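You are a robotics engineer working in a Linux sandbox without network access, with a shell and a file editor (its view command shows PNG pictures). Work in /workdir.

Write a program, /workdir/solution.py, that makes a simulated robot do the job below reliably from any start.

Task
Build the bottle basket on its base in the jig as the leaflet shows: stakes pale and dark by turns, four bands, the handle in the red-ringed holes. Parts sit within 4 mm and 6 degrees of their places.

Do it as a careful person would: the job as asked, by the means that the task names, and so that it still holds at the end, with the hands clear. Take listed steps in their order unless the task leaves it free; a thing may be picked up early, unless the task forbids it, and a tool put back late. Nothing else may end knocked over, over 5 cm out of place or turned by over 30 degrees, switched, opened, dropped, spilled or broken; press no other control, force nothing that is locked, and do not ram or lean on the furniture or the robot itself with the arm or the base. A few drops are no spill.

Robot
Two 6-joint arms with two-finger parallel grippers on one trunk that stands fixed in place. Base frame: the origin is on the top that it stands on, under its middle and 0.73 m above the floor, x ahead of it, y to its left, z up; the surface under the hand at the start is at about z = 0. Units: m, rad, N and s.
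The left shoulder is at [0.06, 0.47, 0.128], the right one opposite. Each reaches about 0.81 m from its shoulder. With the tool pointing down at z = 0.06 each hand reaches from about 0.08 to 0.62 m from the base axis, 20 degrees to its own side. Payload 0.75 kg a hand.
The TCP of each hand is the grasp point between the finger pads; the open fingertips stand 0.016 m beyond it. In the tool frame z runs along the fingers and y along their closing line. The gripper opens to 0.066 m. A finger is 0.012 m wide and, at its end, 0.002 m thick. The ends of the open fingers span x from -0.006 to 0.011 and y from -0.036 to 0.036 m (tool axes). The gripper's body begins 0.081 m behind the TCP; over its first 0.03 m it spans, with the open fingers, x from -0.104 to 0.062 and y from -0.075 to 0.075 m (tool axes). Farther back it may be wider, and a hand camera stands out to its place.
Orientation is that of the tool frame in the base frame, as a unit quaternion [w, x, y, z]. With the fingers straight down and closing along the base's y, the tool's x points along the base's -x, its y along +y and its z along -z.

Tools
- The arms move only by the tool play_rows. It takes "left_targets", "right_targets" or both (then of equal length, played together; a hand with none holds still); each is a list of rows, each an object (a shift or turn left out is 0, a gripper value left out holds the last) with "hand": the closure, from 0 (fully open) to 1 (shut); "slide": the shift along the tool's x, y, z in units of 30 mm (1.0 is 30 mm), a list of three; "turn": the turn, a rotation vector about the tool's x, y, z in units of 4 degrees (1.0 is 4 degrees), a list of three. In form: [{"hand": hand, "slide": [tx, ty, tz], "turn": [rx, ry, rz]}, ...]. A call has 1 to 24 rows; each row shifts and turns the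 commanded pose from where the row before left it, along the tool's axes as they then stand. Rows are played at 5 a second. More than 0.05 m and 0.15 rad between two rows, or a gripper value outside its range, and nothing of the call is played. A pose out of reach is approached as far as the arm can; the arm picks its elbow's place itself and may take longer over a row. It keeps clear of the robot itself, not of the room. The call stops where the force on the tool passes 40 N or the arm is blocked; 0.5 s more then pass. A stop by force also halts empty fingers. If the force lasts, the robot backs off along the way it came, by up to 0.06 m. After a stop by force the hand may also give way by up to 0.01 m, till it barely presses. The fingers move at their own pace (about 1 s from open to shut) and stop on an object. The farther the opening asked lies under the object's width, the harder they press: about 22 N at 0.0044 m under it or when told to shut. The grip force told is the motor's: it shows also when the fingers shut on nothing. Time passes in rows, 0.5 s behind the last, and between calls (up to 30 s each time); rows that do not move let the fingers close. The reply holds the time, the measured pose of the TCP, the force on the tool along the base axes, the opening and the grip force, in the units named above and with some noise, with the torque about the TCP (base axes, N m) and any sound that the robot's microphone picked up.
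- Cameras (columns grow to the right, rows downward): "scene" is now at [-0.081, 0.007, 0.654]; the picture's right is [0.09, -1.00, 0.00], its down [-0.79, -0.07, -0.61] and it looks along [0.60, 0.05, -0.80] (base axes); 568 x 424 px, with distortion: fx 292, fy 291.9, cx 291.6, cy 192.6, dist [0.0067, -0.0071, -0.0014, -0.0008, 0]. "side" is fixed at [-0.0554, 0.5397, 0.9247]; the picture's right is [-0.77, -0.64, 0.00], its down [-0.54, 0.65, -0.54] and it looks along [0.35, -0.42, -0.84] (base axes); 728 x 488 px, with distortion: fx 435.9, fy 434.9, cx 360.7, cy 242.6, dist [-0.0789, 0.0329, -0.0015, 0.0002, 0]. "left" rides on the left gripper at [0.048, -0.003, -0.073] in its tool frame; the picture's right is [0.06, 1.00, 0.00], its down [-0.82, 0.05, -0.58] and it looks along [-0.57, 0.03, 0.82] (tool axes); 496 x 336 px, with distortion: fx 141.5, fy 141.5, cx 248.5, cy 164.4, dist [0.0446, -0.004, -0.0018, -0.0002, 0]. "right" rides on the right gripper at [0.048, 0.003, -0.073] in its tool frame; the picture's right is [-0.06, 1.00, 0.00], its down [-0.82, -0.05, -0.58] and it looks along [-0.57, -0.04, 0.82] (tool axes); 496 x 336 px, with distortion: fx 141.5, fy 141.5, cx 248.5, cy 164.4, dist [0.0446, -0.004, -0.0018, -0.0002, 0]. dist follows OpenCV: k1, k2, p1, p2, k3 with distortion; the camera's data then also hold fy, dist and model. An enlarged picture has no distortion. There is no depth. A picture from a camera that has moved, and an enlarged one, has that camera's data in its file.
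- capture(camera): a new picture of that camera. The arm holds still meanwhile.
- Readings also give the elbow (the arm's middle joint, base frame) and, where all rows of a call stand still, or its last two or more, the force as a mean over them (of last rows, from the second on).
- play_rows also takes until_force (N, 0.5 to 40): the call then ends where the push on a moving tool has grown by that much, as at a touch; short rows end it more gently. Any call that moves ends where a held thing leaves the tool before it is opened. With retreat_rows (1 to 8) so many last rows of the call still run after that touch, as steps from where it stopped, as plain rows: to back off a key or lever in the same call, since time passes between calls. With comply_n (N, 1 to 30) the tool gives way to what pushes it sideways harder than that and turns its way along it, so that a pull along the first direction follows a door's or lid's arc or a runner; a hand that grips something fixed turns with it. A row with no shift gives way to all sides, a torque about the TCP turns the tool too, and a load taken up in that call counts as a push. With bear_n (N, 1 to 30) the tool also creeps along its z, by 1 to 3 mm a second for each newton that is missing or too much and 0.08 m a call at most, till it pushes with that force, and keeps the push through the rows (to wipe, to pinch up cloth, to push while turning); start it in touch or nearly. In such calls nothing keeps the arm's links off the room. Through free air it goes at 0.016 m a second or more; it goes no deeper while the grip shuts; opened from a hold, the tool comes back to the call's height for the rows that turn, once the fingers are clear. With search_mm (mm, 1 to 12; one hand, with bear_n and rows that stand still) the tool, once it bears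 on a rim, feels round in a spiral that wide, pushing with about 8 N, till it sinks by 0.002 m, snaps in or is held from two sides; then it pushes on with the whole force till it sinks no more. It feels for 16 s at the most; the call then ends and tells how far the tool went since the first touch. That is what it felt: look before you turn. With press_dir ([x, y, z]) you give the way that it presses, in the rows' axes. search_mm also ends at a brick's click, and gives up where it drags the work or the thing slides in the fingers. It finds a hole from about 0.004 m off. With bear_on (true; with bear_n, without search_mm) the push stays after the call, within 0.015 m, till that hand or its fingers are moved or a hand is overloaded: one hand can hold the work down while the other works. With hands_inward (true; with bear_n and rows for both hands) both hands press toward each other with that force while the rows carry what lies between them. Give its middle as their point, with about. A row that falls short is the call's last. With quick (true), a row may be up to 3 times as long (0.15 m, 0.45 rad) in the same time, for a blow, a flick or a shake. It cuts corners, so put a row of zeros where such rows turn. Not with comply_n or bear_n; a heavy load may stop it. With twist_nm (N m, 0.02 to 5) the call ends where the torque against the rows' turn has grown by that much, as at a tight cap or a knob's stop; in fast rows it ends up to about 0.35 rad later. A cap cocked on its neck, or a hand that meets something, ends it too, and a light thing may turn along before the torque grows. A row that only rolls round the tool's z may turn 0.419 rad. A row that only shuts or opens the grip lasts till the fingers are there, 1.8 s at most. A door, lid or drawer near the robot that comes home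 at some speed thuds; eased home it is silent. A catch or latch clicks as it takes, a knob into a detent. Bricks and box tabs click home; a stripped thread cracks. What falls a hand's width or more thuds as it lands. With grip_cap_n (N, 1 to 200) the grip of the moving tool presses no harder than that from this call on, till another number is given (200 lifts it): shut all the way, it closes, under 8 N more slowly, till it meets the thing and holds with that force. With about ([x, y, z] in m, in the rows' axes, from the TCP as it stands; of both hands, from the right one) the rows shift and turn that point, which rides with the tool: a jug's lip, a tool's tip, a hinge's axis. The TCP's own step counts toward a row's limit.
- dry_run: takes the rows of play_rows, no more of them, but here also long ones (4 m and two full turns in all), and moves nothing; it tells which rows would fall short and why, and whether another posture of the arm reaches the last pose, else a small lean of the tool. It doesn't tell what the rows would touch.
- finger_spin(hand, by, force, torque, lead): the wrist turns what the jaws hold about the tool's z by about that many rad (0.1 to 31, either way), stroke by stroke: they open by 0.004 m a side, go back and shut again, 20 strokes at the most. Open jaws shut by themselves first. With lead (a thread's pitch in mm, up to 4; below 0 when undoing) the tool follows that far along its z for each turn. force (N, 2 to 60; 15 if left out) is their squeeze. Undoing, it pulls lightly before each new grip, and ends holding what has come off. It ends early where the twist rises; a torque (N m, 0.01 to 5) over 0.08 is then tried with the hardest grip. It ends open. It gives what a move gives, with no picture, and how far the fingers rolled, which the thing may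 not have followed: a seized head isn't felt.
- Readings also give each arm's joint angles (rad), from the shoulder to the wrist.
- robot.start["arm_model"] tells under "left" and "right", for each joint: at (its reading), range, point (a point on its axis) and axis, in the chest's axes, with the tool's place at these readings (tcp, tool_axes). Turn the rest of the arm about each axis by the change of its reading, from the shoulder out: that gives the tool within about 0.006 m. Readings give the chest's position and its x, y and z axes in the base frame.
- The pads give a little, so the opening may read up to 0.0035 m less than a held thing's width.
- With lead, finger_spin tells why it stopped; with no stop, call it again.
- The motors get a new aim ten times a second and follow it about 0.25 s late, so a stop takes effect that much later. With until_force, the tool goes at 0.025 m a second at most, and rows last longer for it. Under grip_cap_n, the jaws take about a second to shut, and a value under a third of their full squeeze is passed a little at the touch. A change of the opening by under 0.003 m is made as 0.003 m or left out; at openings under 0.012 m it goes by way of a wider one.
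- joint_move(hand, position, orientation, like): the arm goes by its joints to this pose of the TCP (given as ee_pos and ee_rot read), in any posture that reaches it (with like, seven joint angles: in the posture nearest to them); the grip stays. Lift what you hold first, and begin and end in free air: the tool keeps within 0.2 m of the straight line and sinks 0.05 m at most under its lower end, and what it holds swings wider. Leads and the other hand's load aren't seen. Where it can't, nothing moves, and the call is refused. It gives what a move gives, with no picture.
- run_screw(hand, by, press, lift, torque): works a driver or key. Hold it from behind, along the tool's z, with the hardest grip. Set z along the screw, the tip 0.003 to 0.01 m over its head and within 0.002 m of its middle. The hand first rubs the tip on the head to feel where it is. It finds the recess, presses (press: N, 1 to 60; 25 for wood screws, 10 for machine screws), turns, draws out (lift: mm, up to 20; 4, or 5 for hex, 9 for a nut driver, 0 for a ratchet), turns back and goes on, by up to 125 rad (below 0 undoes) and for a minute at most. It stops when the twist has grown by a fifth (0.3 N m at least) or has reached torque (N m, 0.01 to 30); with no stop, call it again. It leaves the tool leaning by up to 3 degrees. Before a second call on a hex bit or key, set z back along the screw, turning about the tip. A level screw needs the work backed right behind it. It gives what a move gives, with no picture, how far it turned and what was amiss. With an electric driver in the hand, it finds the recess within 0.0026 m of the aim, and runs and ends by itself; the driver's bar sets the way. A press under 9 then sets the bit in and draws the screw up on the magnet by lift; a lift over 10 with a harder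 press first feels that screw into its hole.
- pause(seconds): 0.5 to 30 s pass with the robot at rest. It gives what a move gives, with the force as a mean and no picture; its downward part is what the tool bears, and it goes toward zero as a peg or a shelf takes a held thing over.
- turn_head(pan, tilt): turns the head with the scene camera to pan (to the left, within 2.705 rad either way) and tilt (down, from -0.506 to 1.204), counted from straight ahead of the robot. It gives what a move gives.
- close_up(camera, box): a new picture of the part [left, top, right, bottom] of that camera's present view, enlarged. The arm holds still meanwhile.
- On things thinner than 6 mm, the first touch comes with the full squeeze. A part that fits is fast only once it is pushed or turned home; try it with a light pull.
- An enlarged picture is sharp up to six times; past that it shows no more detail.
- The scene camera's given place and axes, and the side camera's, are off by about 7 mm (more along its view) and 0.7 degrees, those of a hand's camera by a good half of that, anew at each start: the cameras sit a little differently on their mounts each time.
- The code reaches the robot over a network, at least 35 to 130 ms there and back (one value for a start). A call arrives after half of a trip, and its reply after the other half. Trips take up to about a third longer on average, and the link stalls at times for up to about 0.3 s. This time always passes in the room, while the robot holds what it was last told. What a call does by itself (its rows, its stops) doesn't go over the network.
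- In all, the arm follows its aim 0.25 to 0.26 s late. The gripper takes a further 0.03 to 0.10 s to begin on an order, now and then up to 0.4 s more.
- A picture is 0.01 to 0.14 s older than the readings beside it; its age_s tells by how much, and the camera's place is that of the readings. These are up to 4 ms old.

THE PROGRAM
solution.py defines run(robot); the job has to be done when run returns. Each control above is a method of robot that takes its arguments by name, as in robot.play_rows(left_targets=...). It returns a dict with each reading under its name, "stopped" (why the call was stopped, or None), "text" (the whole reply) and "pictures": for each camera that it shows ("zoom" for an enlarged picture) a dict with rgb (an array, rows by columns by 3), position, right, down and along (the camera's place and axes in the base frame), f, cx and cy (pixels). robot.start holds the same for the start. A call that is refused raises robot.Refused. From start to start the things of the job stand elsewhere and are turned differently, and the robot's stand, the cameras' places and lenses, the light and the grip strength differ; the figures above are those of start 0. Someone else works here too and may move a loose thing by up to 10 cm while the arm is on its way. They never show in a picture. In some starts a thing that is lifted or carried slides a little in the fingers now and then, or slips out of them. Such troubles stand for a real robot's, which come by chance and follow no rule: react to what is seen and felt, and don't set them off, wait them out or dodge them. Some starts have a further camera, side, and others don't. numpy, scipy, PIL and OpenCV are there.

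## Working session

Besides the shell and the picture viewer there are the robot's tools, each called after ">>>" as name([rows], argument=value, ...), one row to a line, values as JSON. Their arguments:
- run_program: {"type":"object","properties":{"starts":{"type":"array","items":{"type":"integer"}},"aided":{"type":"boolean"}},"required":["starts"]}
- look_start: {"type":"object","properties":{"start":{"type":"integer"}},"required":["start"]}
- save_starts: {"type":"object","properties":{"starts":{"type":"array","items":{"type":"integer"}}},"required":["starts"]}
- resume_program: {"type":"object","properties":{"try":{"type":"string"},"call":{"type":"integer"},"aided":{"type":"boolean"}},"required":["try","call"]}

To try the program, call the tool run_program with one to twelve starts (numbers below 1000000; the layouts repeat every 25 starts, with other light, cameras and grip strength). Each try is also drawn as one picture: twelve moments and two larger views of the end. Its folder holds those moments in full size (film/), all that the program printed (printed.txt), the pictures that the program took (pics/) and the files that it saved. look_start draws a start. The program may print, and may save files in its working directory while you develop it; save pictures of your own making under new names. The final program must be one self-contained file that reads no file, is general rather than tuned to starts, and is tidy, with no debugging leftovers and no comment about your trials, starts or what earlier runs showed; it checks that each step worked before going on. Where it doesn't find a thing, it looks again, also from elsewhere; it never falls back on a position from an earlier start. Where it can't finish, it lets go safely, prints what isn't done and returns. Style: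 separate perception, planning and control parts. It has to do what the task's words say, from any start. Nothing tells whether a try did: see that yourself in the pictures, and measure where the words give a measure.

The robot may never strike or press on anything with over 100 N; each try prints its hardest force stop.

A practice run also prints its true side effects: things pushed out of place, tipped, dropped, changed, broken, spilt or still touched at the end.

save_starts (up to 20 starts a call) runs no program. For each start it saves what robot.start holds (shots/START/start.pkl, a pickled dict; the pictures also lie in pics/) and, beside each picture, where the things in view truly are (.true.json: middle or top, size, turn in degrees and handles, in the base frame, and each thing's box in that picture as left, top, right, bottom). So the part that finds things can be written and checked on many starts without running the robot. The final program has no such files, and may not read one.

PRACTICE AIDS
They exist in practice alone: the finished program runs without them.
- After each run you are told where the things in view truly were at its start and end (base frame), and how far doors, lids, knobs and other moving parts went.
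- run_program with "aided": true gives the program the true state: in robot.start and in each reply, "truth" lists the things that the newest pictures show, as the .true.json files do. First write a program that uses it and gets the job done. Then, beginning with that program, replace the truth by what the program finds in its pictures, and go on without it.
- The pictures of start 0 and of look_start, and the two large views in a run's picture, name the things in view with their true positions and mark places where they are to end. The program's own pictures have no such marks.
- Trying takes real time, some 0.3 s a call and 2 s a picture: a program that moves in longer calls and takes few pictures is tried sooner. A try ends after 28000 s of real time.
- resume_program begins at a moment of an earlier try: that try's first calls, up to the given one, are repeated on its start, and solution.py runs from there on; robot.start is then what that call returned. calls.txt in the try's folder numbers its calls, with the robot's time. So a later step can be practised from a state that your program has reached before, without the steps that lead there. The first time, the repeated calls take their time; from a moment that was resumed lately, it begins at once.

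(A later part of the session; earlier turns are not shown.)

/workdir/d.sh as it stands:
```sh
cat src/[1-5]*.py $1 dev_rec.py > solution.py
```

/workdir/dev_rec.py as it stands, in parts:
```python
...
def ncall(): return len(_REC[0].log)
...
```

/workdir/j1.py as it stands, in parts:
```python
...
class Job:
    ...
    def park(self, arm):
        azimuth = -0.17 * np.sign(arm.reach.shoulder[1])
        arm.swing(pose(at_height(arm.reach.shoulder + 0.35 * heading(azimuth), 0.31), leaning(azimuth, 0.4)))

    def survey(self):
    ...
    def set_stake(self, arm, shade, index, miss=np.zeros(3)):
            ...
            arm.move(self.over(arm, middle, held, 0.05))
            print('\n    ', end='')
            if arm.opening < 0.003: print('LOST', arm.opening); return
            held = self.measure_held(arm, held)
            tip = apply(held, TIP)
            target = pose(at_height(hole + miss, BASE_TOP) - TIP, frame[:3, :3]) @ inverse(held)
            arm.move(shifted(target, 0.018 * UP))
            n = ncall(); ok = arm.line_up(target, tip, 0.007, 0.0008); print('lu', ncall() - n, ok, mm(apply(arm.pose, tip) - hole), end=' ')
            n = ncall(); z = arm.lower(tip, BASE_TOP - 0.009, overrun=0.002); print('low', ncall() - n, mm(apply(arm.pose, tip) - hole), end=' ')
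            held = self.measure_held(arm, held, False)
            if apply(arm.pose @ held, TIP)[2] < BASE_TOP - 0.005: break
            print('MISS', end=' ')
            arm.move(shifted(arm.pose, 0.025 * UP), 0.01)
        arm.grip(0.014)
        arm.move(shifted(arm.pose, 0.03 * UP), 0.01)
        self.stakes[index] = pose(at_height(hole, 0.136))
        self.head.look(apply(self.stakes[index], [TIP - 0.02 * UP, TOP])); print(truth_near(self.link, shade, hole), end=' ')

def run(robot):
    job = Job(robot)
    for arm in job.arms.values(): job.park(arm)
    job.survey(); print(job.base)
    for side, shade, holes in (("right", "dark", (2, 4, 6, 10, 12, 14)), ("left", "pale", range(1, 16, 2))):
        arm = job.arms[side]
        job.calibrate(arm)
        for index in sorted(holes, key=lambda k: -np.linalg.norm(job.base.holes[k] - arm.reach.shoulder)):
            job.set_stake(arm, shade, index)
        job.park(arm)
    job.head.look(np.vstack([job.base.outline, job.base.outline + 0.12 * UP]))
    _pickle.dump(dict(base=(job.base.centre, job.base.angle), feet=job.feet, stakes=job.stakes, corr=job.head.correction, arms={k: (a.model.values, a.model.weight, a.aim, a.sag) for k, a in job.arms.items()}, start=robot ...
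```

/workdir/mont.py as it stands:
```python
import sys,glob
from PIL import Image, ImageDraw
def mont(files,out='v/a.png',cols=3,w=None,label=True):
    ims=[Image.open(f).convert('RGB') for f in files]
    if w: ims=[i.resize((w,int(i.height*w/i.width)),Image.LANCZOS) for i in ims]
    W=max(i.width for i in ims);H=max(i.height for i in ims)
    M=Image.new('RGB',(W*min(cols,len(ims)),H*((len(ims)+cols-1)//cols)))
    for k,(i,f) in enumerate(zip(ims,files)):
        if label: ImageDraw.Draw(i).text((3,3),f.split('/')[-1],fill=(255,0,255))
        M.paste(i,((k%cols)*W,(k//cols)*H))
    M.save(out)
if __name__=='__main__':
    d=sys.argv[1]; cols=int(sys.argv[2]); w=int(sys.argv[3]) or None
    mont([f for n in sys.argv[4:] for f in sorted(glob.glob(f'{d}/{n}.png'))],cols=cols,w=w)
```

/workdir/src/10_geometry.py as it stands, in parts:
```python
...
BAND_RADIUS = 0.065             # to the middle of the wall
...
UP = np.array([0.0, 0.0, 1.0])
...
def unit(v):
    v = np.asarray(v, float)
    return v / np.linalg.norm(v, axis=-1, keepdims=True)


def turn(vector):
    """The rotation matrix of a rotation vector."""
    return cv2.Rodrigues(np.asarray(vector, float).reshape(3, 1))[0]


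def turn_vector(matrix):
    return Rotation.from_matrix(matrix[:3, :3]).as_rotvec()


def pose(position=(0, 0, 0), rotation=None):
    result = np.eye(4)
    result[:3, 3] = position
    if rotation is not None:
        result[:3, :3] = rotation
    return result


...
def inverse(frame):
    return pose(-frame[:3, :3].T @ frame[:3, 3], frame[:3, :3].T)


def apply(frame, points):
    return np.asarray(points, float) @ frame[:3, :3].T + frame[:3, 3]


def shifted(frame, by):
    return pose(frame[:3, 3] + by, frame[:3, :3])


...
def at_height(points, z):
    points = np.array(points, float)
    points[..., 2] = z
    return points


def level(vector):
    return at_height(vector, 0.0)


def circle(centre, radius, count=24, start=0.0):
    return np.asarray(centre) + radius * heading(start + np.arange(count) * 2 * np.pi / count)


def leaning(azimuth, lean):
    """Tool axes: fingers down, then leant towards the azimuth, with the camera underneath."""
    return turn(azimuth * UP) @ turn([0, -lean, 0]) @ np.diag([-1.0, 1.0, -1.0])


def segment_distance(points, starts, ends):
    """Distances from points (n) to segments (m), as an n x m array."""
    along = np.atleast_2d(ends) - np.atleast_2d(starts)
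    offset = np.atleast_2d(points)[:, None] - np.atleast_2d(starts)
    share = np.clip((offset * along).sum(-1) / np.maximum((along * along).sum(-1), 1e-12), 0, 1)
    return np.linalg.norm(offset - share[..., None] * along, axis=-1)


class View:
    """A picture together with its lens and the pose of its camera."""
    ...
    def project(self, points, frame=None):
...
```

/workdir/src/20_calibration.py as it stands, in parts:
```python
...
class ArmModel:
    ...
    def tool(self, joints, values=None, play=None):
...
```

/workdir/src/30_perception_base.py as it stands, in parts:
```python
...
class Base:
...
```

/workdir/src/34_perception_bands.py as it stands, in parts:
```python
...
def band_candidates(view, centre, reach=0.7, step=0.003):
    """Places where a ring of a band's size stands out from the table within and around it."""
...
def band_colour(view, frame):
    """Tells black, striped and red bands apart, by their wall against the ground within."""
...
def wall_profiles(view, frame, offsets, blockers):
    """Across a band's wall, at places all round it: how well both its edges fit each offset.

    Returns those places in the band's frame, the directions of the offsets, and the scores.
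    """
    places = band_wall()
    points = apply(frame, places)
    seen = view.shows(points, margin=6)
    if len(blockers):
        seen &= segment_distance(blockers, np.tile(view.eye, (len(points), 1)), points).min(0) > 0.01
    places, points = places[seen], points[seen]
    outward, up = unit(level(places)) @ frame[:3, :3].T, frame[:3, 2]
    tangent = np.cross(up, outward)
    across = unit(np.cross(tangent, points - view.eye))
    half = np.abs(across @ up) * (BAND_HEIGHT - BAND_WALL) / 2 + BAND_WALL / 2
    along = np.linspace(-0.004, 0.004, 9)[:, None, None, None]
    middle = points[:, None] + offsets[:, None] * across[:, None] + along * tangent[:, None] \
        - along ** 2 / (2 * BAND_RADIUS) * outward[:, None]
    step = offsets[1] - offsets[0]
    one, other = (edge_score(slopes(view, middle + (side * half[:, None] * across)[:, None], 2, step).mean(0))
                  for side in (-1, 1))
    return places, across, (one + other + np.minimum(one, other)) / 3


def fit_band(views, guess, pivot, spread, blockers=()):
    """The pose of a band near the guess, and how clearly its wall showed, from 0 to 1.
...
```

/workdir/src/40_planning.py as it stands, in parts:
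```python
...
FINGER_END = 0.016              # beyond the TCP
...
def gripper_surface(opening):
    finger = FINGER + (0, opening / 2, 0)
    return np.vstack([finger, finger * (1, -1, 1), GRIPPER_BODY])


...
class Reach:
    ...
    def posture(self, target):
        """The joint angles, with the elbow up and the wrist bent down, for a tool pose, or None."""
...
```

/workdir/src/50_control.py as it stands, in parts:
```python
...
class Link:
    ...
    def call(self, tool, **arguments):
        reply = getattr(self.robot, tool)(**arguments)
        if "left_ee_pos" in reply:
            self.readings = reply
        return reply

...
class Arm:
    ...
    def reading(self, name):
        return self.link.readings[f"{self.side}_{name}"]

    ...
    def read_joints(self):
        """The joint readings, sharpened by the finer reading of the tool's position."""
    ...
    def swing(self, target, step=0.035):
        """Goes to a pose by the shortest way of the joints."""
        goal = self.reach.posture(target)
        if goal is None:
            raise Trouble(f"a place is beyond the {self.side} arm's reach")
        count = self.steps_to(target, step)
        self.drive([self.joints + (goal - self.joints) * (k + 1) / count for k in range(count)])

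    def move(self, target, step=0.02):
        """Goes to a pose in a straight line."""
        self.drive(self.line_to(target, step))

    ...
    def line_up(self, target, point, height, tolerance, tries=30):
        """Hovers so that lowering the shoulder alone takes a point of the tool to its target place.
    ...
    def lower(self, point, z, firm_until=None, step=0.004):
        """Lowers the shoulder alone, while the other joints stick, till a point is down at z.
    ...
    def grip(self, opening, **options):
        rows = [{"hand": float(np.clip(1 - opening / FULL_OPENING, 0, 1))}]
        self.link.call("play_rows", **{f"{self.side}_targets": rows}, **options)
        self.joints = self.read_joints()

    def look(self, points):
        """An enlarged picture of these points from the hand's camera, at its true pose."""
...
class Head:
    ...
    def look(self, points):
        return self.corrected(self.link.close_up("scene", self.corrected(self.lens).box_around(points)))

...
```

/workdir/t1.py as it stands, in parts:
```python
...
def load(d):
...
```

View /workdir/start0/pics/000_scene.png

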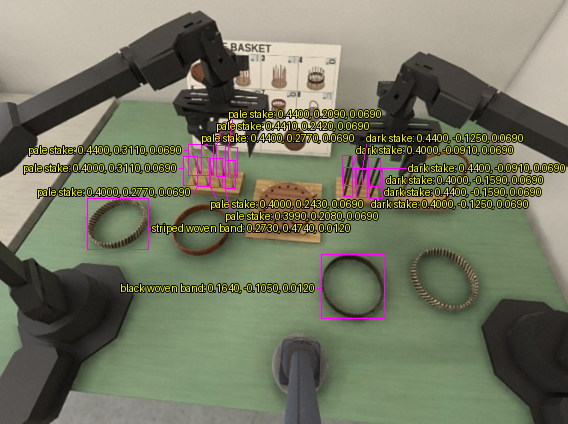

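View /workdir/start0/pics/000_side.png

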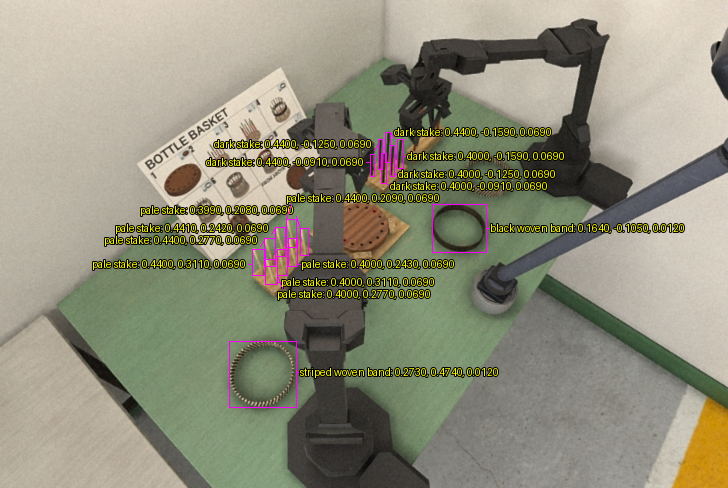

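```bash
cd /workdir && ls runs/013_start1 runs/013_start1/film && tail -5 runs/013_start1/calls.txt && ls runs/013_start1/pics | tail -5 && cat shots/0/pics/000_scene.true.json 2>/dev/null | head -60; ls shots/0 shots/0/pics; nproc; free -g
```

```text
runs/013_start1:
calls.txt
film
film.png
pics
printed.txt
rec.pkl
solution.py
state.pkl

runs/013_start1/film:
00_0s.png
01_22s.png
02_57s.png
03_81s.png
04_105s.png
05_132s.png
06_186s.png
07_230s.png
08_285s.png
09_354s.png
10_485s.png
11_542s.png
518 537.4 s play_rows
519 538.8 s play_rows
520 538.9 s close_up
521 542.1 s play_rows
522 542.1 s close_up
563_zoom.png
566_zoom.json
566_zoom.png
569_zoom.json
569_zoom.png
{"time_s": 0.0, "things": [{"name": "pale stake", "centre": [0.4, 0.311, 0.069], "size": [0.007, 0.007, 0.126], "yaw": -90.0, "tilt": 0, "foot_top_z": [0.006, 0.132], "box": [183, 156, 197, 185]}, {"name": "pale stake", "centre": [0.44, 0.311, 0.069], "size": [0.007, 0.007, 0.126], "yaw": -90.0, "tilt": 0, "foot_top_z": [0.006, 0.132], "box": [188, 144, 201, 175]}, {"name": "pale stake", "centre": [0.4, 0.277, 0.069], "size": [0.007, 0.007, 0.126], "yaw": -90.0, "tilt": 0, "foot_top_z": [0.006, 0.132], "box": [197, 157, 209, 186]}, {"name": "pale stake", "centre": [0.44, 0.277, 0.069], "size": [0.007, 0.007, 0.126], "yaw": -90.0, "tilt": 0, "foot_top_z": [0.006, 0.132], "box": [201, 145, 213, 175]}, {"name": "pale stake", "centre": [0.4, 0.243, 0.069], "size": [0.007, 0.007, 0.126], "yaw": -90.0, "tilt": 0, "foot_top_z": [0.006, 0.132], "box": [210, 158, 222, 187]}, {"name": "pale stake", "centre": [0.441, 0.242, 0.069], "size": [0.007, 0.007, 0.126], "yaw": -90.0, "tilt": 1, "foot_top_z": [0.006, 0.132], "box": [216, 145, 225, 176]}, {"name": "pale stake", "centre": [0.399, 0.208, 0.069], "size": [0.007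, 0.007, 0.126], "yaw": -90.0, "tilt": 1, "foot_top_z": [0.006, 0.132], "box": [225, 160, 235, 188]}, {"name": "pale stake", "centre": [0.44, 0.209, 0.069], "size": [0.007, 0.007, 0.126], "yaw": -90.0, "tilt": 0, "foot_top_z": [0.006, 0.132], "box": [228, 147, 237, 177]}, {"name": "dark stake", "centre": [0.4, -0.091, 0.069], "size": [0.007, 0.007, 0.126], "yaw": -90.0, "tilt": 0, "foot_top_z": [0.006, 0.132], "box": [343, 167, 352, 196]}, {"name": "dark stake", "centre": [0.44, -0.091, 0.069], "size": [0.007, 0.007, 0.126], "yaw": -90.0, "tilt": 0, "foot_top_z": [0.006, 0.132], "box": [342, 155, 352, 185]}, {"name": "dark stake", "centre": [0.4, -0.125, 0.069], "size": [0.007, 0.007, 0.126], "yaw": -90.0, "tilt": 0, "foot_top_z": [0.006, 0.132], "box": [356, 169, 367, 197]}, {"name": "dark stake", "centre": [0.44, -0.125, 0.069], "size": [0.007, 0.007, 0.126], "yaw": -90.0, "tilt": 0, "foot_top_z": [0.006, 0.132], "box": [355, 169, 362, 185]}, {"name": "dark stake", "centre": [0.4, -0.159, 0.069], "size": [0.007, 0.007, 0.126], "yaw": -90.0, "tilt": 0, "foot_top_z": [0.006, 0.132], "box": [369, 168, 382, 198]}, {"name": "dark stake", "centre": [0.44, -0.159, 0.069], "size": [0.007, 0.007, 0.126], "yaw": -90.0, "tilt": 0, "foot_top_z": [0.006, 0.132], "box": [368, 157, 380, 186]}, {"name": "black woven band", "centre": [0.164, -0.105, 0.012], "size": [0.132, 0.132, 0.024], "yaw": -83.0, "tilt": 0, "foot_top_z": [0.0, 0.024], "box": [321, 254, 384, 318]}, {"name": "striped woven band", "centre": [0.273, 0.474, 0.012], "size": [0.132, 0.132, 0.024], "yaw": 179.0, "tilt": 0, "foot_top_z": [0.0, 0.024], "box": [87, 198, 148, 249]}]}shots/0:
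pics
start.pkl

shots/0/pics:
000_left.json
000_left.png
000_left.true.json
000_right.json
000_right.png
000_right.true.json
000_scene.json
000_scene.png
000_scene.true.json
000_side.json
000_side.png
000_side.true.json
2
               total        used        free      shared  buff/cache   available
Mem:               3           0           3           0           0           3
Swap:              0           0           0
```

```bash
cd /workdir && python3 -c "
from mont import *
mont(['runs/013_start1/pics/569_zoom.png','runs/013_start1/film/11_542s.png'],cols=2)
"; ls runs/008_start1/pics | head -50; ls v | head -40; python3 - <<'E'
import pickle
s=pickle.load(open('/workdir/runs/013_start1/state.pkl','rb'))
print(s['base'], s['n'], s['feet'])
print(s['start']['arm_model'])
E
```

```text
000_left.json
000_left.png
000_right.json
000_right.png
000_scene.json
000_scene.png
000_side.json
000_side.png
006_scene.json
006_scene.png
007_zoom.json
007_zoom.png
010_zoom.json
010_zoom.png
013_zoom.json
013_zoom.png
015_zoom.json
015_zoom.png
017_zoom.json
017_zoom.png
020_zoom.json
020_zoom.png
022_zoom.json
022_zoom.png
024_zoom.json
024_zoom.png
027_zoom.json
027_zoom.png
029_zoom.json
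029_zoom.png
031_zoom.json
031_zoom.png
034_zoom.json
034_zoom.png
036_zoom.json
036_zoom.png
039_zoom.json
039_zoom.png
041_zoom.json
041_zoom.png
043_zoom.json
043_zoom.png
046_zoom.json
046_zoom.png
048_zoom.json
048_zoom.png
050_zoom.json
050_zoom.png
053_zoom.json
053_zoom.png
a.png
b.png
m0.png
m1.png
(array([ 0.343, -0.039,  0.026]), 1.5707963267948966) 522 {'dark': [], 'pale': [], 'handle': [array([ 0.38096451, -0.44292051,  0.        ]), array([ 0.38703549, -0.32707949,  0.        ])]}
{'left': {'at': [0.97529, 0.68469, 0.0, 0.5702, 0.0014, 1.91236, 0.96656], 'range': [[-3.05433, 3.05433], [-1.81514, 1.22173], [0.0, 0.0], [0.03491, 3.10669], [-3.05433, 3.05433], [-1.8326, 2.19911], [-3.05433, 3.05433]], 'point': [[0.06, 0.47, -0.048], [0.06, 0.47, 0.0], [0.06, 0.47, 0.0], [0.1923, 0.2747, 0.1947], [0.2989, 0.1173, 0.2569], [0.3522, 0.0386, 0.2879], [0.3506, 0.0408, 0.1832]], 'axis': [[0.0, 0.0, -1.0], [0.8279, 0.5609, 0.0], [0.0, 0.0, 0.0], [0.8279, 0.5609, 0.0], [-0.5331, 0.787, -0.3106], [0.8281, 0.5605, -0.0013], [0.0156, -0.0206, 0.9997]], 'slides': [False, False, False, False, False, False, False], 'tcp': [0.3492, 0.0428, 0.0882], 'tool_axes': [[-0.9999, 0.0083, 0.0149], [0.0086, 0.9998, 0.0205], [-0.0148, 0.0206, -0.9997]]}, 'right': {'at': [0.68871, 0.04939, 0.0, 1.54113, 0.00192, 1.57132, 0.6833], 'range': [[-3.05433, 3.05433], [-1.81514, 1.22173], [0.0, 0.0], [0.03491, 3.10669], [-3.05433, 3.05433], [-1.8326, 2.19911], [-3.05433, 3.05433]], 'point': [[0.06, -0.47, -0.048], [0.06, -0.47, 0.0], [0.06, -0.47, 0.0], [0.1174, -0.4228, 0.2967], [0.2718, -0.2957, 0.2928], [0.3489, -0.2321, 0.2908], [0.3472, -0.2333, 0.1861]], 'axis': [[0.0, 0.0, 1.0], [-0.6355, 0.7721, 0.0], [0.0, 0.0, 0.0], [-0.6355, 0.7721, 0.0], [0.7719, 0.6354, -0.0197], [-0.6355, 0.7721,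 0.002], [-0.017, -0.0114, -0.9998]], 'slides': [False, False, False, False, False, False, False], 'tcp': [0.3456, -0.2344, 0.0911], 'tool_axes': [[-0.9999, -0.0045, 0.0162], [-0.0047, 0.9999, -0.0113], [-0.0162, -0.0114, -0.9998]]}}
```

View /workdir/v/a.png

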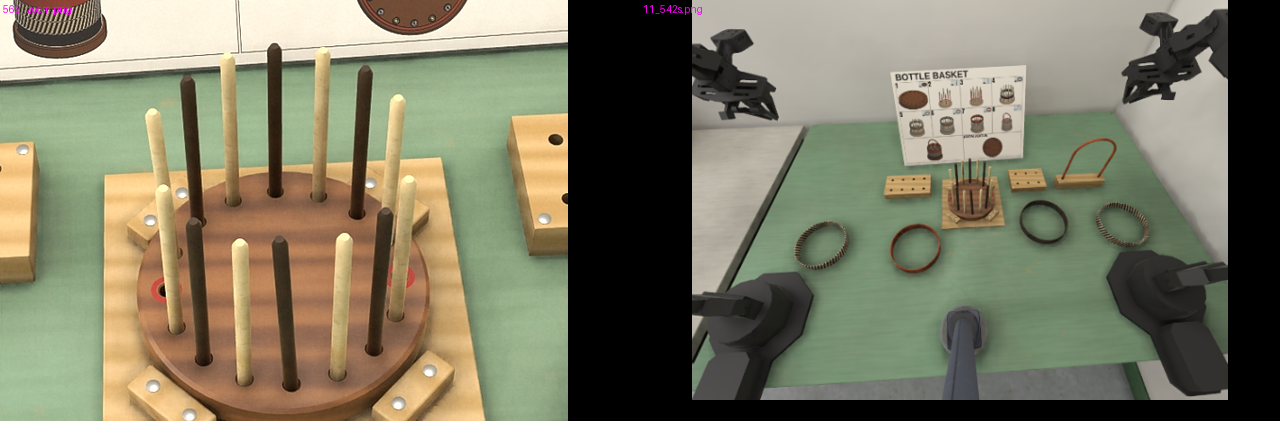

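```bash
cd /workdir && cat > lib.py <<'E'
import glob,pickle,json,time,sys,types,cv2,numpy as np
_src=''.join(open(f).read() for f in sorted(glob.glob('/workdir/src/[1-5]*.py')))
exec(compile(_src,'src','exec'))
np.set_printoptions(precision=4,suppress=True,linewidth=160)
def mm(v): return '[' + ' '.join('%.1f' % (a * 1e3) for a in np.ravel(v)) + ']'
def shot(s): return pickle.load(open(f'/workdir/shots/{s}/start.pkl','rb'))
def sheet(ims,cols,out='/workdir/v/a.png',w=None):
    if w: ims=[cv2.resize(i,(w,int(i.shape[0]*w/i.shape[1])),interpolation=cv2.INTER_AREA) for i in ims]
    H=max(i.shape[0] for i in ims);W=max(i.shape[1] for i in ims); M=np.zeros((H*((len(ims)+cols-1)//cols),W*cols,3),np.uint8)
    for k,i in enumerate(ims): M[k//cols*H:k//cols*H+i.shape[0],k%cols*W:k%cols*W+i.shape[1]]=i
    cv2.imwrite(out,M[...,::-1])
def dots(im,view,pts,c,r=1):
    for u in view.project(pts).reshape(-1,2):
        if np.abs(u).max()<5000: cv2.circle(im,(int(u[0]*8+.5),int(u[1]*8+.5)),int(r*8),c,-1,cv2.LINE_AA,3)
    return im
def label(im,t): cv2.putText(im,t,(3,14),0,0.5,(255,0,255),1); return im
E
cat > t10.py <<'E'
from lib import *
ims=[]
for s in range(20):
    st=shot(s); v=View(st['pictures']['scene']); C=band_candidates(v,np.array([0.25,0,0]))
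    print(s,' '.join('(%.2f %.2f|%.2f)'%(p[0],p[1],c) for p,c in sorted(C[:5],key=lambda c:c[0][1]) if c>0.45))
    if s in (1,2,6,16,18,9):
        im=v.picture['rgb'].copy()
        for y in (-0.47,0.47):
            for r in (0.1,0.125): dots(im,v,circle((0.06,y,0.01),r,40),(255,0,0))
        dots(im,v,circle((0.0,0,0.0),0.05,20),(255,255,0)); ims.append(label(im,str(s)))
sheet(ims,3,w=500)
E
python3 t10.py
```

```text
0 (0.19 -0.31|0.95) (0.43 -0.14|0.48) (0.16 -0.11|0.90) (0.27 0.26|0.98) (0.27 0.48|0.92)
1 (0.24 -0.47|0.90) (0.26 -0.24|0.88) (0.36 -0.06|0.47) (0.20 0.12|0.95) (0.22 0.37|0.86)
2 (0.28 -0.47|0.92) (0.22 -0.26|0.90) (0.37 -0.07|0.45) (0.22 0.15|0.95) (0.26 0.35|0.90)
3 (0.51 -0.35|0.53) (0.22 -0.27|0.89) (0.15 -0.04|0.83) (0.27 0.28|0.98) (0.26 0.48|0.83)
4 (0.27 -0.39|0.95) (0.50 -0.35|0.55) (0.20 -0.14|0.92) (0.11 0.16|0.96) (0.34 0.48|0.92)
5 (0.19 -0.31|0.93) (0.44 -0.13|0.51) (0.24 -0.12|0.86) (0.15 0.20|0.95) (0.29 0.53|0.88)
6 (0.21 -0.33|0.93) (0.15 -0.14|0.88) (0.12 0.10|0.96) (0.62 0.19|0.54) (0.26 0.40|0.90)
7 (0.25 -0.33|0.95) (0.45 -0.14|0.52) (0.18 -0.10|0.95) (0.26 0.25|0.98) (0.34 0.56|0.90)
8 (0.50 -0.34|0.51) (0.15 -0.31|0.94) (0.23 -0.11|0.90) (0.22 0.24|0.94) (0.33 0.43|0.91)
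9 (0.49 -0.34|0.54) (0.28 -0.30|0.94) (0.19 -0.12|0.92) (0.26 0.29|0.98) (0.29 0.50|0.92)
10 (0.21 -0.32|0.94) (0.21 -0.11|0.86) (0.91 0.14|0.54) (0.27 0.23|0.97) (0.25 0.43|0.82)
11 (0.20 -0.29|0.92) (0.51 -0.21|0.51) (0.16 -0.08|0.86) (0.13 0.17|0.96) (0.34 0.50|0.89)
12 (0.23 -0.29|0.94) (0.14 -0.06|0.89) (0.85 0.14|0.67) (0.12 0.20|0.94) (0.35 0.45|0.90)
13 (0.57 -0.41|0.52) (0.09 -0.27|0.95) (0.16 -0.02|0.91) (0.18 0.19|0.97) (0.36 0.51|0.92)
14 (0.49 -0.34|0.54) (0.17 -0.30|0.94) (0.16 -0.05|0.91) (0.16 0.27|0.97) (0.33 0.51|0.90)
15 (0.54 -0.36|0.54) (0.20 -0.29|0.92) (0.16 -0.10|0.84) (0.15 0.15|0.95) (0.29 0.44|0.87)
16 (0.23 -0.36|0.92) (0.39 -0.23|0.46) (0.09 -0.16|0.92) (0.12 0.13|0.97) (0.25 0.36|0.92)
17 (0.50 -0.34|0.59) (0.17 -0.30|0.92) (0.18 -0.11|0.88) (0.18 0.18|0.96) (0.35 0.42|0.89)
18 (0.50 -0.41|0.55) (0.25 -0.33|0.90) (0.15 -0.13|0.85) (0.16 0.16|0.95) (0.24 0.35|0.87)
19 (0.29 -0.38|0.92) (0.44 -0.18|0.47) (0.13 -0.16|0.89) (0.16 0.18|0.95) (0.35 0.41|0.87)
```

View /workdir/v/a.png

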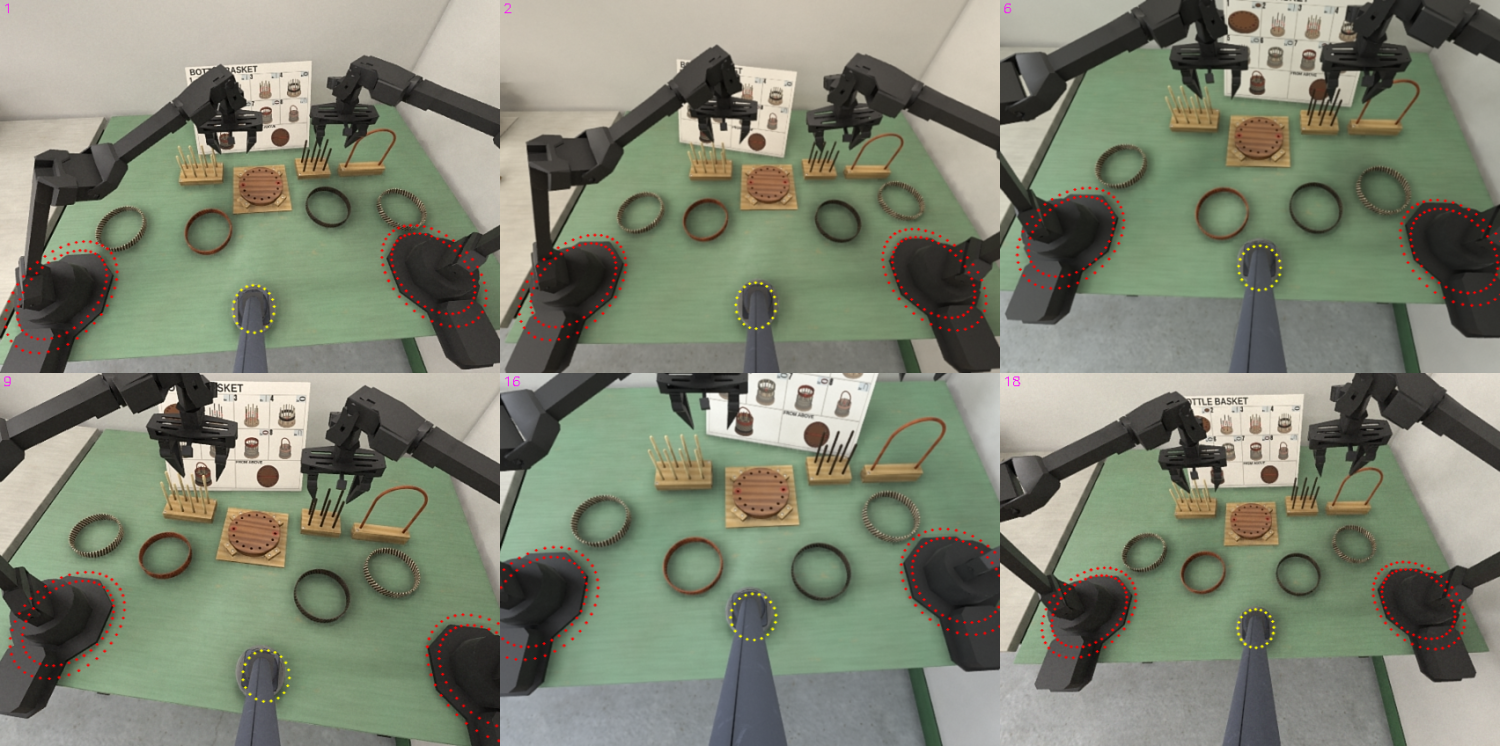

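```bash
cd /workdir && sed -i 's/arm.lower(tip, BASE_TOP - 0.009, overrun=0.002)/arm.lower(tip, BASE_TOP - 0.009, firm_until=BASE_TOP - 0.003)/' j1.py && python3 - <<'E'
s=open('j1.py').read()
s=s[:s.index('def run(robot):')]
s+='''
def band_hold(lean, side):
    axes = leaning(0, lean)
    return pose(np.array([0, -side * BAND_RADIUS, 0.017]) - (FINGER_END - 0.006) * axes[:, 2], axes)

def restore(robot, path):
    st = _pickle.load(open(path, 'rb'))
    class R: start = st['start']
    job = Job(R); job.link.robot = robot; job.link.readings = robot.start
    job.link.call('pause', seconds=0.5)
    job.base = Base(*st['base']); job.feet = st['feet']; job.stakes = st['stakes']; job.head.correction = st['corr']
    for k, a in job.arms.items():
        a.model.values, a.model.weight, a.aim, a.sag = st['arms'][k]; a.joints = a.read_joints()
    return job

def band_truth(job):
    return [(t['name'][:5], t['centre'], t['tilt']) for t in job.link.readings.get('truth', []) if 'band' in t['name']]

def set_band(job, arm, centre, layer):
    side = -np.sign(arm.reach.shoulder[1]); hold = band_hold(np.radians(25), side)
    facing = arm.reach.facing(centre); best = None
    for swivel in np.radians(np.arange(-100, 101, 10)):
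        frame = pose(centre, turn((facing + swivel) * UP)); tool = frame @ hold
        q = arm.reach.posture(tool)
        if q is None or arm.reach.posture(shifted(tool, 0.1 * UP)) is None: continue
        score = min(np.linalg.norm(level(tool[:3, 3] - arm.reach.shoulder)), 0.33) - 0.02 * abs(swivel)
        if best is None or score > best[0]: best = (score, frame, swivel)
    _, frame, swivel = best; print(ncall(), arm.side, 'swivel', round(np.degrees(swivel)))
    arm.swing(shifted(frame @ hold, 0.2 * UP))
    arm.grip(0.03)
    arm.move(shifted(frame @ hold, 0.08 * UP), 0.03)
    view = arm.look(apply(frame, circle((0, 0, 0), 0.09)))
    f, c = fit_band([view], frame, np.zeros(3), np.array([0.008, 0.008, 0.002, 0.01, 0.01, 0.001]), apply(arm.pose, gripper_surface(0.03))); print('lying', mm(f[:3, 3]), mm(frame[:3, 3]), round(c, 2), band_truth(job))
    frame = pose(at_height(f[:3, 3], 0), frame[:3, :3])
    arm.line_up(frame @ hold, np.zeros(3), 0.03, 0.002)
    arm.lower(np.zeros(3), (frame @ hold)[2, 3], step=0.007)
    arm.grip(0.0); held = inverse(arm.pose) @ frame; print('op', arm.opening, mm(held[:3, 3]), mm(inverse(hold)[:3, 3]))
    arm.move(shifted(arm.pose, 0.03 * UP), 0.01)
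    arm.move(shifted(arm.pose, 0.15 * UP), 0.03)
    def measure(held, spread):
        frame = arm.pose @ held
        view = arm.look(apply(frame, circle((0, 0, 0.012), 0.085)))
        frame = arm.pose @ held
        far = job.head.look(apply(frame, circle((0, 0, 0.012), 0.085)))
        pivot = np.array([0, -side * BAND_RADIUS, 0.017]); out = []
        for views in ([view], [far], [view, far]):
            f, c = fit_band(views, frame, pivot, spread, apply(arm.pose, gripper_surface(0.003)))
            print('  held', mm(apply(f, [0, 0, 0.012])), np.degrees(turn_vector(inverse(frame) @ f)).round(1), round(c, 2)); out.append(f)
        print('  ', band_truth(job), arm.opening)
        return inverse(arm.pose) @ out[0]
    spread = np.array([0.002, 0.001, 0.002, 0.04, 0.03, 0.08])
    held = measure(held, spread)
    target = pose(at_height(job.base.centre, 0.136), turn((job.base.angle - np.pi / 2 + side * 0.07) * UP))
    arm.swing(shifted(target @ inverse(held), 0.05 * UP))
    arm.move(shifted(target @ inverse(held), 0.025 * UP))
    held = measure(held, spread / 2)
    n = ncall(); ok = arm.line_up(target @ inverse(held), held[:3, 3], 0.010, 0.0008); print('lu', ncall() - n, ok)
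    arm.lower(held[:3, 3], 0.136 - 0.010, step=0.003); print('low', mm((arm.pose @ held)[:3, 3]), arm.reading('contact_force'))
    held = measure(held, spread / 2)
    arm.lower(held[:3, 3], 0.136 - 0.026, step=0.004); print('low', mm((arm.pose @ held)[:3, 3]), arm.reading('contact_force'))
    job.head.look(np.vstack([job.base.outline, job.base.outline + 0.13 * UP]))
    arm.grip(0.009); print(job.link.readings['text'][-200:])
    arm.move(shifted(arm.pose, 0.05 * UP), 0.015)
    job.head.look(np.vstack([job.base.outline, job.base.outline + 0.13 * UP])); print('end', band_truth(job))

def look_down(job, arm):
    facing = arm.reach.facing(job.base.centre)
    for lean in (50, 45, 40):
        axes = leaning(facing, np.radians(lean)); target = pose(at_height(job.base.centre, 0.29) - axes @ arm.model.camera_seat[:3, 3], axes)
        if arm.reach.posture(target) is not None: break
    arm.swing(target); print(ncall(), 'look down', lean)
    arm.look(circle(at_height(job.base.centre, 0.136), 0.075))
    print([(t['name'][0], t['centre'], t['tilt']) for t in job.link.readings.get('truth', []) if 'stake' in t['name'] and t['tilt'] > 0])

def run(robot):
    job = restore(robot, '/workdir/runs/013_start1/state.pkl')
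    view = job.head.survey(); bands = []
    for p, score in band_candidates(view, job.base.centre - (0.1, 0, 0))[:5]:
        if score < 0.7: continue
        near = job.head.look(circle(p, 0.095))
        f, c = fit_band([near], pose(p), np.zeros(3), np.array([0.004, 0.004, 0.0005, 0.003, 0.003, 0.001])); print(mm(f[:3, 3]), round(score, 2), round(c, 2), band_colour(near, f))
        bands.append(at_height(f[:3, 3], 0))
    bands.sort(key=lambda p: p[1])
    job.head.look(np.vstack([job.base.outline, job.base.outline + 0.13 * UP]))
    for layer, (side, k) in enumerate((("right", 1), ("right", 0), ("left", 3), ("left", 2))):
        arm = job.arms[side]
        if layer in (0, 2): look_down(job, arm)
        set_band(job, arm, bands[k], layer)
        if layer in (1, 3): job.park(arm)
    _pickle.dump(dict(base=(job.base.centre, job.base.angle), feet=job.feet, stakes=job.stakes, corr=job.head.correction, arms={k: (a.model.values, a.model.weight, a.aim, a.sag) for k, a in job.arms.items()}, start=_pickle.load(open('/workdir/runs/013_start1/state.pkl', 'rb'))['start'], n=ncall()), open('state.pkl', 'wb'))
'''
open('j2.py','w').write(s)
E
sh d.sh j2.py
```

```text
(no output)
```

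>>> resume_program(try="013_start1", call=522, aided=true)

```text
start 1: the program crashed; ended at 553 s after 13 calls; force stops 0; side effects: none; picture: runs/014_start1/film.png
truly, at the start (base frame, m): pale stake middle [0.4, 0.211, 0.069], turned -90.0 degrees; pale stake middle [0.44, 0.211, 0.069], turned -90.0 degrees; pale stake middle [0.4, 0.177, 0.069], turned -90.0 degrees; pale stake middle [0.44, 0.177, 0.069], turned -90.0 degrees; pale stake middle [0.4, 0.143, 0.069], turned -90.0 degrees; pale stake middle [0.441, 0.142, 0.069], turned -90.0 degrees; pale stake middle [0.399, 0.108, 0.069], turned -90.0 degrees; pale stake middle [0.44, 0.109, 0.069], turned -90.0 degrees; dark stake middle [0.4, -0.191, 0.069], turned -90.0 degrees; dark stake middle [0.44, -0.191, 0.069], turned -90.0 degrees; dark stake middle [0.4, -0.225, 0.069], turned -90.0 degrees; dark stake middle [0.44, -0.225, 0.069], turned -90.0 degrees; dark stake middle [0.4, -0.259, 0.069], turned -90.0 degrees; dark stake middle [0.44, -0.259, 0.069], turned -90.0 degrees; black woven band middle [0.267, -0.244, 0.012], turned -125.0 degrees; striped woven band middle [0.234, 0.38, 0.012], turned 168.0 degrees
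truly, at the end (base frame, m): pale stake middle [0.378, -0.093, 0.073], turned -93.0 degrees; pale stake middle [0.332, -0.093, 0.073], turned -80.0 degrees; pale stake middle [0.409, -0.061, 0.073], turned -40.0 degrees; pale stake middle [0.302, -0.062, 0.073], turned -120.0 degrees; pale stake middle [0.409, -0.017, 0.073], turned -101.0 degrees; pale stake middle [0.302, -0.017, 0.073], turned -69.0 degrees; pale stake middle [0.377, 0.016, 0.073], turned -98.0 degrees; pale stake middle [0.333, 0.014, 0.073], turned -113.0 degrees; dark stake middle [0.396, -0.08, 0.073], turned -83.0 degrees; dark stake middle [0.314, -0.08, 0.073], turned -79.0 degrees; dark stake middle [0.413, -0.039, 0.073], turned -102.0 degrees; dark stake middle [0.3, -0.037, 0.073], turned -74.0 degrees; dark stake middle [0.396, 0.002, 0.073], turned -112.0 degrees; dark stake middle [0.314, 0.002, 0.073], turned -60.0 degrees; black woven band middle [0.267, -0.244, 0.012], turned -125.0 degrees; striped woven band middle [0.234, 0.38, 0.012], turned 168.0 degrees
[196.6 123.5 0.5] 0.97 0.7 red
[254.4 -242.3 0.1] 0.92 0.72 black
[222.0 382.1 0.2] 0.9 0.6 striped
[231.8 -465.0 -0.1] 0.89 0.61 striped
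8 look down 50
[('p', [0.332, -0.093, 0.073], 1), ('p', [0.377, 0.016, 0.073], 2), ('d', [0.3, -0.037, 0.073], 4)]
9 right swivel 30
Traceback (most recent call last):
  File "solution.py", line 1286, in run
    try: _run(rec)
         ~~~~^^^^^
  File "solution.py", line 1261, in run
    set_band(job, arm, bands[k], layer)
    ~~~~~~~~^^^^^^^^^^^^^^^^^^^^^^^^^^^
  File "solution.py", line 1206, in set_band
    f, c = fit_band([view], frame, np.zeros(3), np.array([0.008, 0.008, 0.002, 0.01, 0.01, 0.001]), apply(arm.pose, gripper_surface(0.03))); print('lying', mm(f[:3, 3]), mm(frame[:3, 3]), round(c, 2), band_truth(job))
           ~~~~~~~~^^^^^^^^^^^^^^^^^^^^^^^^^^^^^^^^^^^^^^^^^^^^^^^^^^^^^^^^^^^^^^^^^^^^^^^^^^^^^^^^^^^^^^^^^^^^^^^^^^^^^^^^^^^^^^^^^^^^^^^^
  File "solution.py", line 679, in fit_band
    found = [wall_profiles(view, frame, offsets, blockers) for view in views]
             ~~~~~~~~~~~~~^^^^^^^^^^^^^^^^^^^^^^^^^^^^^^^^
  File "solution.py", line 666, in wall_profiles
    one, other = (edge_score(slopes(view, middle + (side * half[:, None] * across)[:, None], 2, step).mean(0))
    ^^^^^^^^^^
  File "solution.py", line 666, in <genexpr>
    one, other = (edge_score(slopes(view, middle + (side * half[:, None] * across)[:, None], 2, step).mean(0))
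                             ~~~~~~^^^^^^^^^^^^^^^^^^^^^^^^^^^^^^^^^^^^^^^^^^^^^^^^^^^^^^^^^^^^^^^^^^
  File "solution.py", line 478, in slopes
    image = np.log(view.colours(grid) + 12)
                   ~~~~~~~~~~~~^^^^^^
  File "solution.py", line 183, in colours
    return np.concatenate(parts).reshape(pixels.shape[:-1] + (3,))
           ~~~~~~~~~~~~~~^^^^^^^
ValueError: need at least one array to concatenate
```

```bash
cd /workdir && ls runs/014_start1/pics | grep png | tail -8; python3 -c "
from mont import *
import glob
f=sorted(glob.glob('runs/014_start1/pics/*.png'))[-4:]
mont(f,cols=2,w=640)
"
```

```text
573_scene.png
574_zoom.png
575_zoom.png
576_zoom.png
577_zoom.png
578_zoom.png
580_zoom.png
584_zoom.png
```

View /workdir/v/a.png

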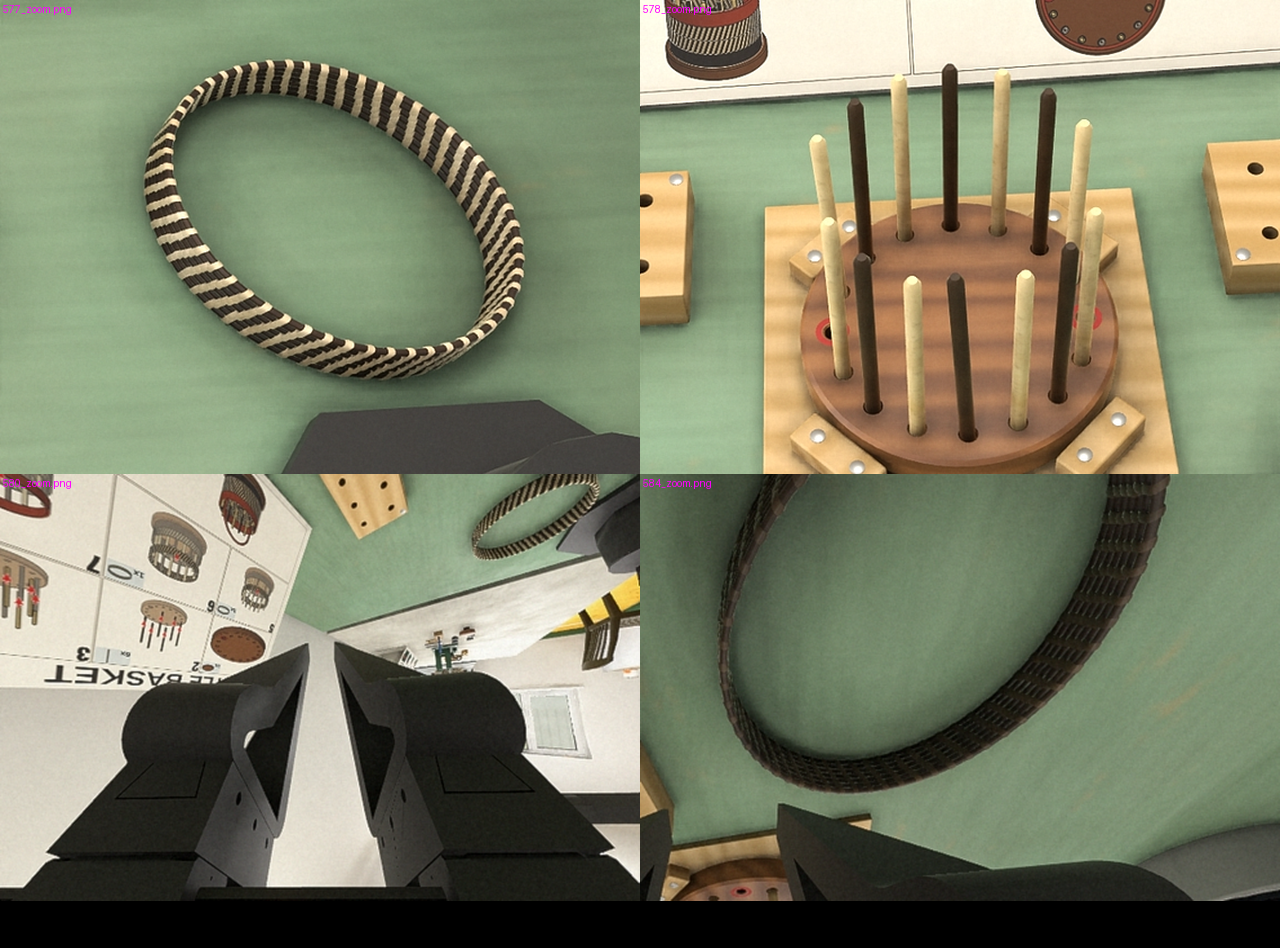

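```bash
cd /workdir && python3 - <<'E'
s=open('src/34_perception_bands.py').read()
s=s.replace("""        seen &= segment_distance(blockers, np.tile(view.eye, (len(points), 1)), points).min(0) > 0.01
    places, points""","""        seen &= segment_distance(blockers, view.eye + 0.04 * unit(points - view.eye), points).min(0) > 0.006
    if not seen.any():
        return np.zeros((0, 3)), np.zeros((0, 3)), np.zeros((0, len(offsets)))
    places, points""")
open('src/34_perception_bands.py','w').write(s)
s=open('j2.py').read()
s=s.replace("        if layer in (0, 2): look_down(job, arm)\n","")
s=s.replace("arm.move(shifted(frame @ hold, 0.08 * UP), 0.03)","arm.move(shifted(frame @ hold, 0.08 * UP - 0.05 * frame[:3, 0]), 0.03)")
open('j2.py','w').write(s)
E
sh d.sh j2.py
```

```text
(no output)
```

>>> resume_program(try="013_start1", call=522, aided=true)

```text
start 1: the program ran to its end; ended at 718 s after 179 calls; force stops 0; side effects: none; picture: runs/015_start1/film.png
truly, at the start (base frame, m): pale stake middle [0.4, 0.211, 0.069], turned -90.0 degrees; pale stake middle [0.44, 0.211, 0.069], turned -90.0 degrees; pale stake middle [0.4, 0.177, 0.069], turned -90.0 degrees; pale stake middle [0.44, 0.177, 0.069], turned -90.0 degrees; pale stake middle [0.4, 0.143, 0.069], turned -90.0 degrees; pale stake middle [0.441, 0.142, 0.069], turned -90.0 degrees; pale stake middle [0.399, 0.108, 0.069], turned -90.0 degrees; pale stake middle [0.44, 0.109, 0.069], turned -90.0 degrees; dark stake middle [0.4, -0.191, 0.069], turned -90.0 degrees; dark stake middle [0.44, -0.191, 0.069], turned -90.0 degrees; dark stake middle [0.4, -0.225, 0.069], turned -90.0 degrees; dark stake middle [0.44, -0.225, 0.069], turned -90.0 degrees; dark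 stake middle [0.4, -0.259, 0.069], turned -90.0 degrees; dark stake middle [0.44, -0.259, 0.069], turned -90.0 degrees; black woven band middle [0.267, -0.244, 0.012], turned -125.0 degrees; striped woven band middle [0.234, 0.38, 0.012], turned 168.0 degrees
truly, at the end (base frame, m): pale stake middle [0.377, -0.091, 0.073], turned -93.0 degrees; pale stake middle [0.332, -0.091, 0.073], turned -79.0 degrees; pale stake middle [0.407, -0.061, 0.073], turned -40.0 degrees; pale stake middle [0.303, -0.06, 0.073], turned -120.0 degrees; pale stake middle [0.407, -0.02, 0.073], turned -115.0 degrees; pale stake middle [0.303, -0.019, 0.073], turned -68.0 degrees; pale stake middle [0.377, 0.012, 0.073], turned -97.0 degrees; pale stake middle [0.332, 0.011, 0.073], turned -112.0 degrees; dark stake middle [0.396, -0.078, 0.073], turned -83.0 degrees; dark stake middle [0.316, -0.079, 0.073], turned -80.0 degrees; dark stake middle [0.411, -0.04, 0.073], turned -103.0 degrees; dark stake middle [0.3, -0.037, 0.073], turned -74.0 degrees; dark stake middle [0.395, 0.0, 0.073], turned -113.0 degrees; dark stake middle [0.315, -0.001, 0.073], turned -60.0 degrees; black woven band middle [0.355, -0.039, 0.038], turned 173.0 degrees; striped woven band middle [0.355, -0.035, 0.086], turned -105.0 degrees
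 -60
lying [220.2 379.5 -0.3] [222.1 382.2 0.0] 0.53 [('black', [0.355, -0.039, 0.038], 0), ('strip', [0.234, 0.38, 0.012], 0)]
op 0.0029 [7.2 -64.3 23.3] [7.2 -65.0 25.4]
  held [215.2 383.9 187.5] [ 0.4 -0.5 -3.5] 0.69
  held [217.9 387.7 185.3] [ 0.3  0.6 -5.7] 0.71
  held [216.0 384.9 188.6] [ 0.8 -0.1 -3.8] 0.63
   [('black', [0.355, -0.039, 0.038], 0), ('strip', [0.229, 0.385, 0.187], 0)] 0.0029
  held [341.5 -43.1 180.4] [-0.2  0.9  0. ] 0.64
  held [340.5 -42.1 180.2] [-0.2  0.  -1. ] 0.73
  held [340.2 -42.2 180.7] [-0.  -0.  -1.1] 0.65
   [('black', [0.355, -0.039, 0.038], 0), ('strip', [0.352, -0.043, 0.18], 2)] 0.0029
lu 4 True
low [341.9 -38.4 127.3] [-4.5, 6.0, -0.9]
  held [341.5 -39.1 139.3] [-0.  -0.2 -0.9] 0.62
  held [342.2 -37.5 138.8] [ 0.2 -0.8 -0.4] 0.68
  held [341.1 -37.3 140.1] [ 0.1 -0.6 -1.4] 0.6
   [('black', [0.355, -0.039, 0.038], 0), ('strip', [0.354, -0.038, 0.139], 1)] 0.0029
low [340.9 -39.9 107.6] [-2.4, 5.8, -0.7]

left joints allow a turn about the tool's z of: [4.189, -1.92]
chest position: [0.0001, -0.0002, 0.128]
chest axes: [[1.0, 0.0, 0.0], [0.0, 1.0, 0.0], [0.0, 0.0, 1.0]]
head pan, tilt: [-0.052, 0.915]
end [('black', [0.355, -0.039, 0.038], 0), ('strip', [0.355, -0.035, 0.086], 0)]
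148 left swivel 0
lying [195.6 122.6 0.0] [196.6 123.4 0.0] 0.69 [('black', [0.355, -0.039, 0.038], 0), ('strip', [0.355, -0.035, 0.086], 0)]
op 0.0016 [9.5 -63.7 25.6] [7.2 -65.0 25.4]
  held [193.7 119.3 194.4] [0.6 0.3 1. ] 0.64
  held [194.7 119.4 192.0] [0.3 0.  1.4] 0.8
  held [193.6 118.9 193.8] [0.1 0.3 1.4] 0.78
   [('black', [0.355, -0.039, 0.038], 0), ('strip', [0.355, -0.035, 0.086], 0)] 0.0016
  held [342.8 -41.4 172.4] [-0.2  0.5  0.2] 0.68
  held [341.8 -40.2 172.3] [-0.2 -0.4 -0.6] 0.76
  held [341.5 -40.2 172.6] [-0.3 -0.2 -0.8] 0.68
   [('black', [0.355, -0.039, 0.038], 0), ('strip', [0.355, -0.035, 0.086], 0)] 0.0016
lu 3 True
low [341.7 -37.1 124.9] [-3.0, 6.9, -1.1]
  held [342.2 -37.4 136.9] [ 0.1 -0.4 -0.4] 0.63
  held [341.7 -36.0 137.1] [-0.5 -0.8 -1. ] 0.74
  held [341.9 -36.1 136.8] [-0.4 -0.9 -0.8] 0.68
   [('black', [0.355, -0.039, 0.038], 0), ('strip', [0.355, -0.035, 0.086], 0)] 0.0016
low [341.5 -39.0 108.1] [-2.3, 3.7, 0.3]

left joints allow a turn about the tool's z of: [4.014, -1.92]
chest position: [0.0001, -0.0002, 0.128]
chest axes: [[1.0, 0.0, 0.0], [0.0, 1.0, 0.0], [0.0, 0.0, 1.0]]
head pan, tilt: [-0.052, 0.915]
end [('black', [0.355, -0.039, 0.038], 0), ('strip', [0.355, -0.035, 0.086], 0)]
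```

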